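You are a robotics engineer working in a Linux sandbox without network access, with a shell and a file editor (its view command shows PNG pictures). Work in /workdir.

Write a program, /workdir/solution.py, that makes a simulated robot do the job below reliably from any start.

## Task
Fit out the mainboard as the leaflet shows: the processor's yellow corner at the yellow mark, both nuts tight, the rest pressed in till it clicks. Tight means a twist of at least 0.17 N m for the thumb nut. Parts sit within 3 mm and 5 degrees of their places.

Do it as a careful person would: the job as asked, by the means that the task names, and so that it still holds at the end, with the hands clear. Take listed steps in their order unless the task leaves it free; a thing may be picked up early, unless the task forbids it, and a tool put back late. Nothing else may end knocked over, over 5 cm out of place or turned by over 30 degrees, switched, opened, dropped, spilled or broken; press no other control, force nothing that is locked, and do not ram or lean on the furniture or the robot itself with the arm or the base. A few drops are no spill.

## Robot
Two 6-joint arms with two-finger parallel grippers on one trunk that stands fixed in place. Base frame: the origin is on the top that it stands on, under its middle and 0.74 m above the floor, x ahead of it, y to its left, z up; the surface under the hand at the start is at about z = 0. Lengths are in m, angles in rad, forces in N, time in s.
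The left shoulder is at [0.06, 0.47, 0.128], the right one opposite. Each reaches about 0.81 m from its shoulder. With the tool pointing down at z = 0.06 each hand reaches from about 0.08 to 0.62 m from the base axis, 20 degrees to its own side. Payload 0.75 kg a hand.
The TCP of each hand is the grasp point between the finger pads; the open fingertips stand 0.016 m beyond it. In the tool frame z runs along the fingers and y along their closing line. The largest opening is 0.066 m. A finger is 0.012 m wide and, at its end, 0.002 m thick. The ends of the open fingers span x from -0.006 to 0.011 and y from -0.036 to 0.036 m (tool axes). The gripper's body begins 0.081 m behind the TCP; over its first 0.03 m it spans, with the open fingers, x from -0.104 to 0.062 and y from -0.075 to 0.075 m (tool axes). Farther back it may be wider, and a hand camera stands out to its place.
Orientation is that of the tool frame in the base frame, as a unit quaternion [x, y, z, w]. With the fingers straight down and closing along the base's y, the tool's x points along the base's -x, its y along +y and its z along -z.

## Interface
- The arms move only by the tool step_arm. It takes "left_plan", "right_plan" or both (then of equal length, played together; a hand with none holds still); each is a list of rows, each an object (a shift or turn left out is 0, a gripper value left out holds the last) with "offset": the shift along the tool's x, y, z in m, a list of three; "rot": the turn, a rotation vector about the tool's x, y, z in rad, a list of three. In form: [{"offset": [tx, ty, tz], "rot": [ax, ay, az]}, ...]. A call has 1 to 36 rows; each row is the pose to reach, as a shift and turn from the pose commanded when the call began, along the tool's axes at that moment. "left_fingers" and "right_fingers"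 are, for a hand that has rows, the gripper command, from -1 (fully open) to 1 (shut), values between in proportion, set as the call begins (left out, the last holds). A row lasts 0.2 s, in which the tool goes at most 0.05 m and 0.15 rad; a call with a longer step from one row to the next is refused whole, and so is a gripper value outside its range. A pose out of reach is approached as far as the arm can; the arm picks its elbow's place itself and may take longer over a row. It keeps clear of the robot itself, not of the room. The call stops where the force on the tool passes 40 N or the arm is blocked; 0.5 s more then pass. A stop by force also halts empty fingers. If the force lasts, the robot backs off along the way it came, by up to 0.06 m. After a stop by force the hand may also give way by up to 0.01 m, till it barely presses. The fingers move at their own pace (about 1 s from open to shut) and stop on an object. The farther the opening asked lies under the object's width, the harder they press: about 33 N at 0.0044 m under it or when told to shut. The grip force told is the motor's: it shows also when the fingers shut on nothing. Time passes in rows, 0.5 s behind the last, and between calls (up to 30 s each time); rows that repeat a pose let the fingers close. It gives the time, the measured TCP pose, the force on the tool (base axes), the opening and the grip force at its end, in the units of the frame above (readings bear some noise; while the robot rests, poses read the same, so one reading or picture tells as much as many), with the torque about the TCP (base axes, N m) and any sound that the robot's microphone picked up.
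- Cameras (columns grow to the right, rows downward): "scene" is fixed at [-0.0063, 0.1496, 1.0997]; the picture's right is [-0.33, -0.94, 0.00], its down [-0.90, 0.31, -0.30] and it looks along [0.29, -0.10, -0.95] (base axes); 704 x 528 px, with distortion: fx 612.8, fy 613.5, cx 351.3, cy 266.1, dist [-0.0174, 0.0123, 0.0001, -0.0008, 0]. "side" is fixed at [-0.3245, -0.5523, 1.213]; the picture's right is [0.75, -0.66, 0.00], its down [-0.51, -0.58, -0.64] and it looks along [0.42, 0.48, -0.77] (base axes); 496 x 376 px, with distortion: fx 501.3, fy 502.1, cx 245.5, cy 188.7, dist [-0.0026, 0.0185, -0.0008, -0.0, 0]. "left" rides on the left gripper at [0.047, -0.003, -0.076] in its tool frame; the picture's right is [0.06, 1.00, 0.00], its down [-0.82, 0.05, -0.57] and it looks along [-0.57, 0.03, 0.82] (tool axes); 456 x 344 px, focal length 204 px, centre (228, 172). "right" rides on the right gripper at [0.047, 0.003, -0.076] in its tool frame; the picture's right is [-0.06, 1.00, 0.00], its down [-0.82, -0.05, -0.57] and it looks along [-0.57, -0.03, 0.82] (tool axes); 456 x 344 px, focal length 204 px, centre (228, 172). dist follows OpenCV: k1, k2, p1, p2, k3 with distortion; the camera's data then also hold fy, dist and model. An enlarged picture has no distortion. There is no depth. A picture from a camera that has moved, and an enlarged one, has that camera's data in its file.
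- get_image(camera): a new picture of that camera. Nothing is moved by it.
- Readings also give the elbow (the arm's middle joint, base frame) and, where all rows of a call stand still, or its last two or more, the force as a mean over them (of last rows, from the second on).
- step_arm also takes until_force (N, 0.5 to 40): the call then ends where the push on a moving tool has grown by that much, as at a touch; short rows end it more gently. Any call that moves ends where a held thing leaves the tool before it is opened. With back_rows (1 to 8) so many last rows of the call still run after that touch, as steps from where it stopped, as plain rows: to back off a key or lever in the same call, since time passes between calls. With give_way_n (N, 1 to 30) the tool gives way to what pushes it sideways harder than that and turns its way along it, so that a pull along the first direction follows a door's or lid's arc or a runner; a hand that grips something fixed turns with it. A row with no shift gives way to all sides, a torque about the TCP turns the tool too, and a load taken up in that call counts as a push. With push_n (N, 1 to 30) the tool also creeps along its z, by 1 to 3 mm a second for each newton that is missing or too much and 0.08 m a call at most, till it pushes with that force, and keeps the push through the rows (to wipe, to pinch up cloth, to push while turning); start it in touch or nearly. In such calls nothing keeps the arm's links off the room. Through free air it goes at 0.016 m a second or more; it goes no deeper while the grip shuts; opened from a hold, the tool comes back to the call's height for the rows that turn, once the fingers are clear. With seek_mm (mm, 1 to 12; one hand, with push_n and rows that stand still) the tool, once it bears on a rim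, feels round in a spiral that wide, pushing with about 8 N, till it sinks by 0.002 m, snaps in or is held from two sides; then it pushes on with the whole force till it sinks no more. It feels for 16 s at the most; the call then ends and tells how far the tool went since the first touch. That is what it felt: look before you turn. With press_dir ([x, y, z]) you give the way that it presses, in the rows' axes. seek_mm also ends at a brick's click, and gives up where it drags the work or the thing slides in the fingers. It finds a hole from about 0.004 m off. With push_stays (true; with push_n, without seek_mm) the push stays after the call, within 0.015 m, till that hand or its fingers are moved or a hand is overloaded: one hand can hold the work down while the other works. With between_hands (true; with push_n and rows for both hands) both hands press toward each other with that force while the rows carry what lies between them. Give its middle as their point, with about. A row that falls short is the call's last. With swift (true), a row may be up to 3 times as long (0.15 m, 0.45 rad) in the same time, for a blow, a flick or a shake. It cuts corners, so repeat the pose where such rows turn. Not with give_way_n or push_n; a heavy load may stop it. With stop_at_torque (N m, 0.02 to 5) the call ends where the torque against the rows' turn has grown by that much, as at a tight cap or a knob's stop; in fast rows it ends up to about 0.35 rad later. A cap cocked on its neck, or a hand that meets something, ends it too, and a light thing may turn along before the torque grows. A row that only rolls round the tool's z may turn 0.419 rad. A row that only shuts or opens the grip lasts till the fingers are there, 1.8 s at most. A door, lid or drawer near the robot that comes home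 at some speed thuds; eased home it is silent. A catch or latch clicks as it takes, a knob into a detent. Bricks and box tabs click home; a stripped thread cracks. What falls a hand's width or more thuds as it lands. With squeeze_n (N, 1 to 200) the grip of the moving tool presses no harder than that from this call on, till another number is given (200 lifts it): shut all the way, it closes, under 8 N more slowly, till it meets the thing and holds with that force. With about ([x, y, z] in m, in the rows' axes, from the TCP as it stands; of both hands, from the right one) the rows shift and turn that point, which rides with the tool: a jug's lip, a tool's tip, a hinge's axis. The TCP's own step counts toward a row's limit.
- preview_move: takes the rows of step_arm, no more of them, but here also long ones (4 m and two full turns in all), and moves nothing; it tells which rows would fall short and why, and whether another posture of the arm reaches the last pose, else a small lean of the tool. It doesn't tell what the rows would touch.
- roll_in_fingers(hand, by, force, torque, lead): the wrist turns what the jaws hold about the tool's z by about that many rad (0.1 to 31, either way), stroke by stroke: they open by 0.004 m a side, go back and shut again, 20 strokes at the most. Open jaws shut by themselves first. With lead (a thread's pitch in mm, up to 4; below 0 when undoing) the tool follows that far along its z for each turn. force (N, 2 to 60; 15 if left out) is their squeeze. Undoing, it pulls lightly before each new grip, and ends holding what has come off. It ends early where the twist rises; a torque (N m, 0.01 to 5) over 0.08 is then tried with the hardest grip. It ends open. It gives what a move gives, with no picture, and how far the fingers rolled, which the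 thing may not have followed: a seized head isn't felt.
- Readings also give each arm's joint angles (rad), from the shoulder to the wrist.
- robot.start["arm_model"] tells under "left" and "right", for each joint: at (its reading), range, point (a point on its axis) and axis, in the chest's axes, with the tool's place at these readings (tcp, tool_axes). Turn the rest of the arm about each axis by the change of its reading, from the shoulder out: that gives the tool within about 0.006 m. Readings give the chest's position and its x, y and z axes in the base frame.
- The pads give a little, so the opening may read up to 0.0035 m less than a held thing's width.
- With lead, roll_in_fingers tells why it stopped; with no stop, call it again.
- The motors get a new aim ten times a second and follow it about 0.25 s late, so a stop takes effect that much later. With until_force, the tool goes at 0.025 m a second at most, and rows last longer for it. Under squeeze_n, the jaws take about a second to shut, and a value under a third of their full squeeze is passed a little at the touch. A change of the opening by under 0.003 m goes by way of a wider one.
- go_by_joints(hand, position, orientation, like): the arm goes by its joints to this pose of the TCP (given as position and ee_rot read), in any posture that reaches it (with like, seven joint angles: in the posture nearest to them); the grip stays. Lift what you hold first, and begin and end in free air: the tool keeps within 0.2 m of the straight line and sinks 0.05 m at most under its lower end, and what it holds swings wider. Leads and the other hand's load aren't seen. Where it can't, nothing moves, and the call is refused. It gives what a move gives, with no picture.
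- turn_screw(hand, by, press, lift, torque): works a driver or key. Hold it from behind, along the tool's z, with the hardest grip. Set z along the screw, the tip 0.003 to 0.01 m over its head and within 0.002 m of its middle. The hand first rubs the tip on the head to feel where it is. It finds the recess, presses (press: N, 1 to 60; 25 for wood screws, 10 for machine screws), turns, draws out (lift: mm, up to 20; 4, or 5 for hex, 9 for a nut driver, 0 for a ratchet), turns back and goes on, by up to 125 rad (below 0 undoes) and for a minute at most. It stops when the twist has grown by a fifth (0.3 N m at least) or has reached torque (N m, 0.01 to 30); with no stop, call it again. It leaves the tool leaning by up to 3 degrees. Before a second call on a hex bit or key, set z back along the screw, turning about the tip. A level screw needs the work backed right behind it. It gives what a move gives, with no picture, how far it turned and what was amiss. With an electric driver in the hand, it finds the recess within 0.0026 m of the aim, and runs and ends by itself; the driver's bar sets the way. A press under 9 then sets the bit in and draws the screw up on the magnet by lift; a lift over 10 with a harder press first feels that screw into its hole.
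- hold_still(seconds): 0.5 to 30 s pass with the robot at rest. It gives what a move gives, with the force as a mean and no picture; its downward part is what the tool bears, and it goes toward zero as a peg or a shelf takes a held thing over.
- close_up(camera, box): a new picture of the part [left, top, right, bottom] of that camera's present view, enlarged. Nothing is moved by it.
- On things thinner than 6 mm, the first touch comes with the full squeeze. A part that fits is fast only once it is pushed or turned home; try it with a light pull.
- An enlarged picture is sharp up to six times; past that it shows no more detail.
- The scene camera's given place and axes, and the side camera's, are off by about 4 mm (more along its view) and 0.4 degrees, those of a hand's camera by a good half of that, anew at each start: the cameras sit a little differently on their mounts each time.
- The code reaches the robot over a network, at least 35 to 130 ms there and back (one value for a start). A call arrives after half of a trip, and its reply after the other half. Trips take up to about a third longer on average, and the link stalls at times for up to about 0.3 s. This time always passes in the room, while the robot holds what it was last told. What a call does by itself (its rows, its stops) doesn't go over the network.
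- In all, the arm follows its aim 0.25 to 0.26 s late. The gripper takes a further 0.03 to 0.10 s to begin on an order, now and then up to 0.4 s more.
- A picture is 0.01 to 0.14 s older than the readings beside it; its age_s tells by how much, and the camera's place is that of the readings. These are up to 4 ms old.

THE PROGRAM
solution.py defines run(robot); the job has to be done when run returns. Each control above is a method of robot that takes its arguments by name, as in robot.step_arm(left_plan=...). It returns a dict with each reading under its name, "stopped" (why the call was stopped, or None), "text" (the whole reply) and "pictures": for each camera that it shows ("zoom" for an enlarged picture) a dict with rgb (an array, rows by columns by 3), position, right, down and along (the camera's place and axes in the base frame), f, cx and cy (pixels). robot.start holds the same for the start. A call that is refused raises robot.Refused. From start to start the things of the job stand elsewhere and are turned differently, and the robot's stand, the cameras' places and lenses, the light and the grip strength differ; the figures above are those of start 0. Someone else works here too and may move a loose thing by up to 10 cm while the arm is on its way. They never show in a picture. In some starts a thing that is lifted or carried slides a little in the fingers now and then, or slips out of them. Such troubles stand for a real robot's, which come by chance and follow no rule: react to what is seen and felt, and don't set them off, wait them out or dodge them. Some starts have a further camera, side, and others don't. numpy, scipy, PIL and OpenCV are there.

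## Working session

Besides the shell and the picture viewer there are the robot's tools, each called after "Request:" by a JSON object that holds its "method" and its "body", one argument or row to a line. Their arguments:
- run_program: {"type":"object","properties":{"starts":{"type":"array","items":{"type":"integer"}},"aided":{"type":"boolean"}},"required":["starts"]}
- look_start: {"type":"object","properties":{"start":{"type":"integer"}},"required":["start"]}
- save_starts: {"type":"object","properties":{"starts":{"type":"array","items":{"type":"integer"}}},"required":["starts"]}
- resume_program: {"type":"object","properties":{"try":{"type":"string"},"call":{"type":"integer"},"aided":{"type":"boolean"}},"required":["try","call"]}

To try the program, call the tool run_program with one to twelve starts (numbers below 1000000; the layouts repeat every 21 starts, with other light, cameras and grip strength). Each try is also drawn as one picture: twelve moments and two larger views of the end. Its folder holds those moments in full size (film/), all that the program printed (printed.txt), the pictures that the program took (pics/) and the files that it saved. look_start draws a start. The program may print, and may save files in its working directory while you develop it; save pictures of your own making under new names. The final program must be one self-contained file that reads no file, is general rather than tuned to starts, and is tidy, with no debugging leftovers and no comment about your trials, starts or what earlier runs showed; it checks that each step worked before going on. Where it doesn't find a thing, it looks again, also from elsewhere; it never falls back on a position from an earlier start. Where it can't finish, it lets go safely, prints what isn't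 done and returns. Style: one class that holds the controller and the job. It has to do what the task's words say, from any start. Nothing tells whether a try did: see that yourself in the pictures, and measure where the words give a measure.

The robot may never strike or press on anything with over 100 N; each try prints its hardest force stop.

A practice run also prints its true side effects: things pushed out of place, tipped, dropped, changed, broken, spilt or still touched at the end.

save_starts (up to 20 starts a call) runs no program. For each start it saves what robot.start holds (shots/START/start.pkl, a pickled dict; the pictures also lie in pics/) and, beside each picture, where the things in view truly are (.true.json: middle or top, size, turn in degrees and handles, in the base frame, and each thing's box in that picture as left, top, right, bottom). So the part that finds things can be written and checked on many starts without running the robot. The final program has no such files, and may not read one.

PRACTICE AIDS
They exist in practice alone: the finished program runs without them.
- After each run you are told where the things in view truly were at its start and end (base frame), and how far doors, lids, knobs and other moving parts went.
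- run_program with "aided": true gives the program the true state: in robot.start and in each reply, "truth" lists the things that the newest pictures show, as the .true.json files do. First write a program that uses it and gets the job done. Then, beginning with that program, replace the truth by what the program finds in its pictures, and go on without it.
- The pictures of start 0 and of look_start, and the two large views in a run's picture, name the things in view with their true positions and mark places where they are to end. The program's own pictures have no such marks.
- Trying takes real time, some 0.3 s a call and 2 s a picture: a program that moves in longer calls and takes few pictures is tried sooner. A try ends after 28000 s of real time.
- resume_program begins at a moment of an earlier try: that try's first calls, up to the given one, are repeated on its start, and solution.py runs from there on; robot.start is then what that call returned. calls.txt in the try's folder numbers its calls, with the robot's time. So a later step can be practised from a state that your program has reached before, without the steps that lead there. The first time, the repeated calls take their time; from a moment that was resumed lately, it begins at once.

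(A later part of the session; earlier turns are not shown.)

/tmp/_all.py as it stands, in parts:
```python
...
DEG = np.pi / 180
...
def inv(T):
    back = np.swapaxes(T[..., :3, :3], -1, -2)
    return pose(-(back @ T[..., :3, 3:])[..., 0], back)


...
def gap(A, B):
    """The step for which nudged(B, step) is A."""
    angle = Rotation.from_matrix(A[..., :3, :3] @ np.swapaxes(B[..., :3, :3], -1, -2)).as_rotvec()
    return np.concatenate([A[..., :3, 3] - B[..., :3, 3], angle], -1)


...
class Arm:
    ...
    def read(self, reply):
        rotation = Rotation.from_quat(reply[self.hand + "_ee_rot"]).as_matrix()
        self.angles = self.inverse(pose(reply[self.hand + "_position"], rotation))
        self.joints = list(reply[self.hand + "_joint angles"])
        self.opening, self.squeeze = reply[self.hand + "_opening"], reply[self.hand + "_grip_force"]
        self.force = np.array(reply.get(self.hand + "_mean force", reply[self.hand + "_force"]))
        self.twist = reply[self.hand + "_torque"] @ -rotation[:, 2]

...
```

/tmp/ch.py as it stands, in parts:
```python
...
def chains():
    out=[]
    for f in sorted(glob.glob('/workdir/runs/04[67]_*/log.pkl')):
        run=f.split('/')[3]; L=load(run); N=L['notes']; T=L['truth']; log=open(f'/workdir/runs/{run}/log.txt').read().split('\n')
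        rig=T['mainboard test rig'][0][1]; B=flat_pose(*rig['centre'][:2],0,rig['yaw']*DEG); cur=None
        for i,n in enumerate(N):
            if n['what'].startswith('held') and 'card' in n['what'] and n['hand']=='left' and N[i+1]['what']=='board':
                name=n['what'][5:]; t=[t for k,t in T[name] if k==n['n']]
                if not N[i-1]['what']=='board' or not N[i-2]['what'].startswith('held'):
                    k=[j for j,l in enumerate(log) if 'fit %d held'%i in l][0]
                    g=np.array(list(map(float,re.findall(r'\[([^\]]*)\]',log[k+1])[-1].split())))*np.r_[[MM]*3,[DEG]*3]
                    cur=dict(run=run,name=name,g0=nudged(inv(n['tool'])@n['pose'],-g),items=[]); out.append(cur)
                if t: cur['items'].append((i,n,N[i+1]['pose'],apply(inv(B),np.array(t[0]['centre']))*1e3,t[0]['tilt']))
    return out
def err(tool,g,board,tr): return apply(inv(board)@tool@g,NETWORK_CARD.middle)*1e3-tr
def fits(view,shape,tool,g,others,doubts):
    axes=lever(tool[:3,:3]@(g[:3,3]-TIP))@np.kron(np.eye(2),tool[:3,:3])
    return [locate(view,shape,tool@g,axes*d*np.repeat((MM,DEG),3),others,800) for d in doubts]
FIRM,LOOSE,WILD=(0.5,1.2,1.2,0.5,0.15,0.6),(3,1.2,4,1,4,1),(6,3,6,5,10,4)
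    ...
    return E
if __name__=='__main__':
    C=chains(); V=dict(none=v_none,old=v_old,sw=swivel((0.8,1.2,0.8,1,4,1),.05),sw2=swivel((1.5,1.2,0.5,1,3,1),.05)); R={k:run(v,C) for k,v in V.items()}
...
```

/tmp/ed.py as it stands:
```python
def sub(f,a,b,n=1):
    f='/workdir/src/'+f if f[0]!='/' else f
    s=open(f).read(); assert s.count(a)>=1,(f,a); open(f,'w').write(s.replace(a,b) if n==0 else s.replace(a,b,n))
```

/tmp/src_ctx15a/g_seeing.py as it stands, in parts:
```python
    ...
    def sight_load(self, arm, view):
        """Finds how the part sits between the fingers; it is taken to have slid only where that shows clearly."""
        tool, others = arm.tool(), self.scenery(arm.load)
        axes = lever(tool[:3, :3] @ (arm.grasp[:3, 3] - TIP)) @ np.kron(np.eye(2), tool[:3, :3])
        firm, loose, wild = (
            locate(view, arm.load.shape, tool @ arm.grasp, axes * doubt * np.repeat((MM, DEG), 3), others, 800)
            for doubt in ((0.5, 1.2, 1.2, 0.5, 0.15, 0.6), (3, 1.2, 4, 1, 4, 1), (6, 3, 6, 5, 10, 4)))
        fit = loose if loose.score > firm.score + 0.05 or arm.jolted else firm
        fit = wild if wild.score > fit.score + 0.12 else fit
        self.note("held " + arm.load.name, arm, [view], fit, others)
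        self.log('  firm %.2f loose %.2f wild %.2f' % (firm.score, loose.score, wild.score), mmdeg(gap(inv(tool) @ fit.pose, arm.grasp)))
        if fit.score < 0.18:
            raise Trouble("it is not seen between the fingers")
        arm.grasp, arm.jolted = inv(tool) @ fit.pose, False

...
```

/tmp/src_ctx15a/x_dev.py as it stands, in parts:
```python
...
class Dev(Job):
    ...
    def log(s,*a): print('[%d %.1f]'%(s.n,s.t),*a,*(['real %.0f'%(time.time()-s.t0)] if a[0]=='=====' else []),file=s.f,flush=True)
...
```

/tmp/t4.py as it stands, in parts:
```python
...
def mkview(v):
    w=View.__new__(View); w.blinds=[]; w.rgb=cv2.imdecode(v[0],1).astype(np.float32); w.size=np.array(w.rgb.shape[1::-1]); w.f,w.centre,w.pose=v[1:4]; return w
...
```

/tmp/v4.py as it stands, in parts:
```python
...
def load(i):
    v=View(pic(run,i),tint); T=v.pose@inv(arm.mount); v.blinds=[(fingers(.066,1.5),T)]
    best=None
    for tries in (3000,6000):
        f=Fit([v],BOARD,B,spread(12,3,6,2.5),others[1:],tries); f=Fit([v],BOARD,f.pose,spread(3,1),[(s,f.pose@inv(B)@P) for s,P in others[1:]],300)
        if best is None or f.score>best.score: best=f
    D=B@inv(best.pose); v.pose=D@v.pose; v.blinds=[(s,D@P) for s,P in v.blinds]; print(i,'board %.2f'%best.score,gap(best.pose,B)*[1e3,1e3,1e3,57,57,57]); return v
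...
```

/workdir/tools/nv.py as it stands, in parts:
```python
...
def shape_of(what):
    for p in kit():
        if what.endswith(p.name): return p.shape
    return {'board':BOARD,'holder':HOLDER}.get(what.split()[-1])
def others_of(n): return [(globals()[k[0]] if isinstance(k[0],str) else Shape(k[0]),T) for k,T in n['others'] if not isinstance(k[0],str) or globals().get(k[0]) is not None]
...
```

```bash
cd /workdir; cat > /tmp/ch3.py <<'E'
exec(open('/tmp/ch.py').read().split("if __name__=='__main__'")[0].replace("'/workdir/runs/04[67]_*/log.pkl'","'/workdir/runs/04[678]_*/log.pkl'"))
def th(t,firm=FIRM):
    def v(view,shape,tool,g,others,k):
        a,b,c=fits(view,shape,tool,g,others,(firm,LOOSE,WILD)); f=b if b.score>a.score+(t if k%2==0 else .05) else a; f=c if c.score>f.score+.12 else f; return inv(tool)@f.pose
    return v
def run(v,C):
    E=[]
    for c in C:
        g=c['g0']; es=[]
        for k,(i,n,board,tr,tilt) in enumerate(c['items'][:6]):
            g=v(mkview(n['views'][-1]),shape_of(n['what']),n['tool'],g,others_of(n),k); e=err(n['tool'],g,board,tr)+(0,0,.8)
            r=gap(inv(board)@n['tool']@g,np.eye(4))/DEG; es.append(np.r_[e,np.hypot(r[3],r[4])-tilt])
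        E.append(es)
    return E
C=chains(); V=dict(old=v_old,th=th(.025),th2=th(.025,(0.5,1.2,0.5,0.5,0.15,0.6)))
import multiprocessing as mp
def job(k): return run(V[k],C)
with mp.Pool(2) as p: R=dict(zip(V,p.map(job,list(V))))
for j,c in enumerate(C):
    print(c['run'][1:3],c['run'][9:].ljust(3),c['name'][:3],'%2d'%len(c['items']),' | '.join(k+' '+'  '.join('%4.1f,%4.1f,%4.1f'%(e[0],e[2],e[3]) for e in [R[k][j][1],R[k][j][-1]]) for k in V))
for k in V: print(k,'first',np.sqrt(np.mean([np.square(es[1]) for es in R[k]],0)),'later',np.sqrt(np.mean([np.square(e) for es in R[k] for e in es[3::2]],0)))
E
time OMP_NUM_THREADS=1 OPENBLAS_NUM_THREADS=1 python3 /tmp/ch3.py
```

```text
46 116 sou  2 old -0.5,-0.9,-0.7  -0.5,-0.9,-0.7 | th -0.5,-0.9,-0.7  -0.5,-0.9,-0.7 | th2 -0.4,-0.9,-0.7  -0.4,-0.9,-0.7
46 116 net  2 old -0.2,-0.1, 0.4  -0.2,-0.1, 0.4 | th  0.1, 0.4, 1.1   0.1, 0.4, 1.1 | th2 -0.5, 0.1, 1.0  -0.5, 0.1, 1.0
46 128 sou  2 old -1.1, 1.2,-0.7  -1.1, 1.2,-0.7 | th -3.4, 1.3, 2.4  -3.4, 1.3, 2.4 | th2 -1.1, 1.3,-0.7  -1.1, 1.3,-0.7
46 128 net  2 old -0.9,-0.1,-0.9  -0.9,-0.1,-0.9 | th -0.8,-0.3,-0.7  -0.8,-0.3,-0.7 | th2 -0.8,-0.5,-0.7  -0.8,-0.5,-0.7
46 47  net  2 old -0.5, 2.1,-1.7  -0.5, 2.1,-1.7 | th -0.5, 2.1,-1.7  -0.5, 2.1,-1.7 | th2 -0.5, 1.8,-1.7  -0.5, 1.8,-1.7
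46 47  sou  2 old  0.5,-0.2, 0.1   0.5,-0.2, 0.1 | th  0.6,-0.5, 0.2   0.6,-0.5, 0.2 | th2  0.7,-0.6, 0.2   0.7,-0.6, 0.2
46 54  sou  2 old -0.2,-0.5,-0.6  -0.2,-0.5,-0.6 | th -0.6, 0.4, 0.2  -0.6, 0.4, 0.2 | th2 -0.6, 0.2, 0.2  -0.6, 0.2, 0.2
46 54  net  2 old -0.5,-1.6,-1.8  -0.5,-1.6,-1.8 | th -0.5,-1.6,-1.7  -0.5,-1.6,-1.7 | th2 -0.6,-1.8,-1.7  -0.6,-1.8,-1.7
46 59  sou  2 old -0.2,-0.9,-0.5  -0.2,-0.9,-0.5 | th -0.2,-0.9,-0.5  -0.2,-0.9,-0.5 | th2 -0.2,-0.8,-0.5  -0.2,-0.8,-0.5
46 59  net  2 old -0.9, 0.2,-0.8  -0.9, 0.2,-0.8 | th -0.9, 0.2,-0.8  -0.9, 0.2,-0.8 | th2 -1.0, 0.2,-0.8  -1.0, 0.2,-0.8
46 68  net  2 old -0.2, 0.9,-0.8  -0.2, 0.9,-0.8 | th -0.5, 1.3,-0.2  -0.5, 1.3,-0.2 | th2 -0.5, 1.4,-0.2  -0.5, 1.4,-0.2
46 68  sou  2 old -0.4, 0.6, 0.2  -0.4, 0.6, 0.2 | th -0.7, 1.0, 1.0  -0.7, 1.0, 1.0 | th2 -0.6, 0.8, 0.9  -0.6, 0.8, 0.9
47 116 sou  2 old  0.1, 0.3,-0.1   0.1, 0.3,-0.1 | th  0.1, 0.7, 0.3   0.1, 0.7, 0.3 | th2  0.1, 0.6, 0.3   0.1, 0.6, 0.3
47 116 net  2 old  0.1, 0.7, 0.4   0.1, 0.7, 0.4 | th  0.3, 1.1, 0.9   0.3, 1.1, 0.9 | th2  0.1, 0.8, 0.9   0.1, 0.8, 0.9
47 128 sou  2 old -0.7, 0.8,-0.5  -0.7, 0.8,-0.5 | th -0.7, 0.8,-0.5  -0.7, 0.8,-0.5 | th2 -0.7, 0.8,-0.5  -0.7, 0.8,-0.5
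47 128 net  6 old -1.7, 1.5,-1.9  -1.3,-0.1,-1.8 | th -1.1, 0.3,-0.8  -1.7, 0.4,-1.4 | th2 -1.0, 0.0,-0.7  -1.6,-0.1,-1.4
47 16  net  6 old  0.1, 0.8, 1.8   0.4, 1.9,-2.5 | th  0.3, 1.1, 2.1   0.5, 2.4,-1.6 | th2  0.2, 0.6, 1.4  -0.0, 1.1,-2.3
47 16  sou  6 old  3.3, 3.3,-0.8   1.4, 2.4, 0.0 | th  1.9, 2.0,-0.5   1.5, 2.2,-0.0 | th2  1.9, 1.9,-0.4   0.8, 1.1,-0.7
47 20  net  2 old -0.7, 1.8,-0.9  -0.7, 1.8,-0.9 | th -1.2,-0.4, 1.7  -1.2,-0.4, 1.7 | th2 -1.3,-0.8, 1.7  -1.3,-0.8, 1.7
47 45  sou  2 old  0.1,-0.6, 0.1   0.1,-0.6, 0.1 | th  0.1,-0.6, 0.1   0.1,-0.6, 0.1 | th2  0.1,-0.6, 0.1   0.1,-0.6, 0.1
47 45  net  2 old -0.1,-0.5, 0.3  -0.1,-0.5, 0.3 | th -0.1,-0.5, 0.3  -0.1,-0.5, 0.3 | th2 -0.1,-0.5, 0.3  -0.1,-0.5, 0.3
47 54  sou  2 old -0.2, 0.7, 0.5  -0.2, 0.7, 0.5 | th -0.4, 1.0, 0.7  -0.4, 1.0, 0.7 | th2 -0.4, 1.0, 0.7  -0.4, 1.0, 0.7
47 54  net 16 old -1.0,-0.7,-0.8   0.3,-0.2, 1.7 | th -0.9,-0.3, 0.0  -0.5,-1.5,-1.8 | th2 -0.9,-0.3, 0.0  -0.4,-1.4,-1.7
47 54  net  2 old -0.2, 0.0,-0.7  -0.2, 0.0,-0.7 | th -0.2, 0.0,-0.7  -0.2, 0.0,-0.7 | th2 -0.2, 0.1,-0.7  -0.2, 0.1,-0.7
47 68  net  2 old  0.2,-0.1,-0.6   0.2,-0.1,-0.6 | th  0.2,-0.1,-0.6   0.2,-0.1,-0.6 | th2  0.2,-0.1,-0.6   0.2,-0.1,-0.6
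47 68  sou  2 old -0.1, 0.9,-0.8  -0.1, 0.9,-0.8 | th -0.0, 0.9,-0.8  -0.0, 0.9,-0.8 | th2  0.1, 0.4,-0.8   0.1, 0.4,-0.8
47 7   net  4 old  1.8, 1.3,-0.2   1.9, 3.2, 0.3 | th  2.5, 2.6, 0.4   2.2, 3.7, 0.5 | th2  2.4, 2.4, 0.4   2.0, 3.4, 4.9
47 7   sou 16 old -1.7, 3.1,-3.8  -1.5, 2.8,-2.2 | th -0.0,-0.2,-0.4  -1.4, 2.7,-1.9 | th2  0.0,-0.3,-0.4  -1.4, 2.5,-1.8
47 7   sou 16 old  0.2,-0.3, 0.7  -0.5, 2.2,-1.9 | th -0.4, 0.7,-0.3  -0.5, 2.2,-1.8 | th2 -0.2, 0.3,-0.3  -0.5, 2.1,-1.9
48 20  sou  2 old -0.5,-1.1, 1.2  -0.5,-1.1, 1.2 | th  0.1, 0.5,-0.0   0.1, 0.5,-0.0 | th2  0.0, 0.3,-0.1   0.0, 0.3,-0.1
48 20  net  2 old -0.3, 1.4,-0.4  -0.3, 1.4,-0.4 | th -0.4, 1.8,-0.6  -0.4, 1.8,-0.6 | th2 -0.4, 1.7,-0.6  -0.4, 1.7,-0.6
48 41  sou  2 old  0.4, 1.9,-0.9   0.4, 1.9,-0.9 | th  0.5, 2.0,-0.8   0.5, 2.0,-0.8 | th2  0.4, 1.8,-0.9   0.4, 1.8,-0.9
48 41  net 16 old -0.2, 4.4,-2.0  -0.9, 8.0,-2.6 | th  2.6, 1.8,-0.2  -0.3, 0.6, 0.4 | th2  2.7, 2.0,-0.1   2.0, 1.8,-0.5
48 41  net  4 old -0.7, 1.4,-0.9  -0.2, 1.9,-1.7 | th -0.3, 0.1, 1.5   0.3, 0.4, 1.1 | th2 -0.3, 0.0, 1.5   0.3, 0.3, 1.1
48 54  sou  2 old -0.2,-0.0, 0.4  -0.2,-0.0, 0.4 | th -0.3, 0.2, 0.4  -0.3, 0.2, 0.4 | th2 -0.3, 0.2, 0.4  -0.3, 0.2, 0.4
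48 54  net  2 old -0.3,-1.0, 0.3  -0.3,-1.0, 0.3 | th -0.3,-1.0, 0.3  -0.3,-1.0, 0.3 | th2 -0.3,-1.3, 0.3  -0.3,-1.3, 0.3
48 7   net  2 old -0.3,-0.1,-0.7  -0.3,-0.1,-0.7 | th -0.4, 0.2,-0.3  -0.4, 0.2,-0.3 | th2 -0.4, 0.1,-0.3  -0.4, 0.1,-0.3
48 7   sou  2 old -0.6, 0.2,-1.9  -0.6, 0.2,-1.9 | th -0.8, 1.3,-0.3  -0.8, 1.3,-0.3 | th2  0.2, 0.2,-0.3   0.2, 0.2,-0.3
old first [0.86 0.38 1.39 1.12] later [1.19 0.4  3.8  1.68]
th first [1.   0.39 1.09 0.9 ] later [1.14 0.37 1.99 1.27]
th2 first [0.85 0.38 1.01 0.78] later [1.29 0.4  1.81 1.8 ]
real	1m44.156s
user	2m34.453s
sys	0m6.531s
```

```bash
cd /workdir; python3 - <<'E'
exec(open('/tmp/ed.py').read())
sub('g_seeing.py','''        fit = loose if loose.score > firm.score + 0.05 or arm.jolted else firm
''','''        proof = (0.025 if arm.load.top_heavy else -1) if arm.jolted else 0.05
        fit = loose if loose.score > firm.score + proof else firm
''')
E
python3 tools/build.py src/x_dev.py; (time timeout 280 bash /tmp/sum.sh 3 7) 2>&1 | tail -12; python3 tools/build.py; python3 /tmp/lint.py; diff /tmp/final_v2.py solution.py; cp solution.py /tmp/final_v3.py; cp -r src /tmp/src_ctx15b
```

```text
2128 lines
The processor is in.;The cooler is in.;The first nut is in.;The second nut is in.;The beeper is in.;The fan is in.;The first memory module is in.;The second memory module is in.;The sound card is in.;The network card is in.;The heat sink is in.;The boot stick is in.;The mainboard is fitted out.;mock 3 sim 643 s, cpu 21 s;

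The processor is in.;The cooler is in.;The first nut is in.;The second nut is in.;The beeper is in.;The fan is in.;The first memory module is in.;The second memory module is in.;The network card is in.;The sound card is in.;The heat sink is in.;The boot stick is in.;The mainboard is fitted out.;mock 7 sim 638 s, cpu 18 s;


real	0m40.891s
user	0m40.521s
sys	0m0.373s
2054 lines
unused globals {'run', '_'}
unused attrs set()
unknown self attrs {'CELL', 'STIFFNESS', 'SWELL', 'SAG', 'PLAY', 'LEVEL', 'DOUBT', 'BLEED', 'NOISE'}
colours unused []
867c867
<         self.flat = bool(slots) and shape is not STICK
---
>         self.flat, self.top_heavy = bool(slots) and shape is not STICK, shape in (NETWORK_CARD, SOUND_CARD)
877c877
<         if shape in (NETWORK_CARD, SOUND_CARD):
---
>         if self.top_heavy:
1288c1288
<         """Looks at a loose part from close by, and finds just how it lies. Returns whether it is there."""
---
>         """Looks at a loose part from close by, and finds just how it lies. Returns the merit of that, or 0."""
1300,1301c1300,1301
<                 return True
<         return False
---
>                 return max(merits)
>         return 0
1331c1331,1335
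<         return part.pose is not None and (not part.upset and self.inspect(part) or self.study(part))
---
>         """Whether a loose part is where it is believed to be. One that matches only so-so may lie propped up."""
>         if part.pose is None:
>             return False
>         merit = 0 if part.upset else self.inspect(part)
>         return merit > 0.5 * (part.top_heavy or self.setbacks > 1) or self.study(part) or merit > 0
1445c1449,1450
<         fit = loose if loose.score > firm.score + 0.05 or arm.jolted else firm
---
>         proof = (0.025 if arm.load.top_heavy else -1) if arm.jolted else 0.05
>         fit = loose if loose.score > firm.score + proof else firm
1771c1776,1779
<         """Presses the load in from where it has touched down, till it clicks. Returns whether it has entered."""
---
>         """Presses the load in from where it has touched down, till it clicks. Returns whether it has entered.
> 
>         The push stays under what makes it slide in the fingers. A top-heavy part has to sink deep to stand by itself.
>         """
1776c1784,1788
<         for force in np.arange(5, min(part.force, max(0.85 * arm.squeeze, 18)), 6):
---
>         forces = np.arange(5, min(part.force, max(0.85 * arm.squeeze, 18)), 6)
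>         deep = max(0.6 * part.rim, 2.5 * MM, min(first, part.rim + MM) - 1.5 * MM)
>         if part.top_heavy:
>             forces, deep = np.linspace(5, np.clip(arm.squeeze, 18, 30), 5), min(first, part.rim + 0.5 * MM) - 2 * MM
>         for force in forces:
1786,1787c1798
<         sunk = miss[2] < max(0.6 * part.rim, 2.5 * MM, min(first, part.rim + MM) - 1.5 * MM)
<         if not sunk or abs(miss[:2]).max() > 2.5 * MM:
---
>         if miss[2] > deep or abs(miss[:2]).max() > 2.5 * MM:
1819,1820c1830,1831
<         spots = np.array(list(itertools.product(np.arange(-2, 2.1, 0.25), repeat=2))) * MM
<         odds = np.exp(-0.5 * norm(spots / (1.1 * MM, 0.8 * MM)) ** 2)
---
>         spots = np.array(list(itertools.product(np.arange(-3, 3.1, 0.25), np.arange(-2, 2.1, 0.25)))) * MM
>         odds = np.exp(-0.5 * norm(spots / MM / ((2, 0.6) if part.top_heavy else (1.1, 0.8))) ** 2)
1823c1834,1835
<             if self.touch_down(arm, place @ flat_pose(*spots[odds.argmax()])):
---
>             aim = place @ flat_pose(*spots[odds.argmax()])
>             if self.touch_down(arm, aim):
1825c1837
<                     entered = self.clicks > clicks or self.press_in(arm, place)
---
>                     entered = self.clicks > clicks or self.press_in(arm, aim)
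1833c1845,1846
<             odds *= 1 - 0.55 * np.exp(-(norm(spots - miss[:2]) / MM) ** 2)
---
>             tried = (miss[:2] + spots[odds.argmax()]) / 2
>             odds *= 1 - 0.65 * np.exp(-(norm(spots - tried) / (1.2 * MM)) ** 2)
```

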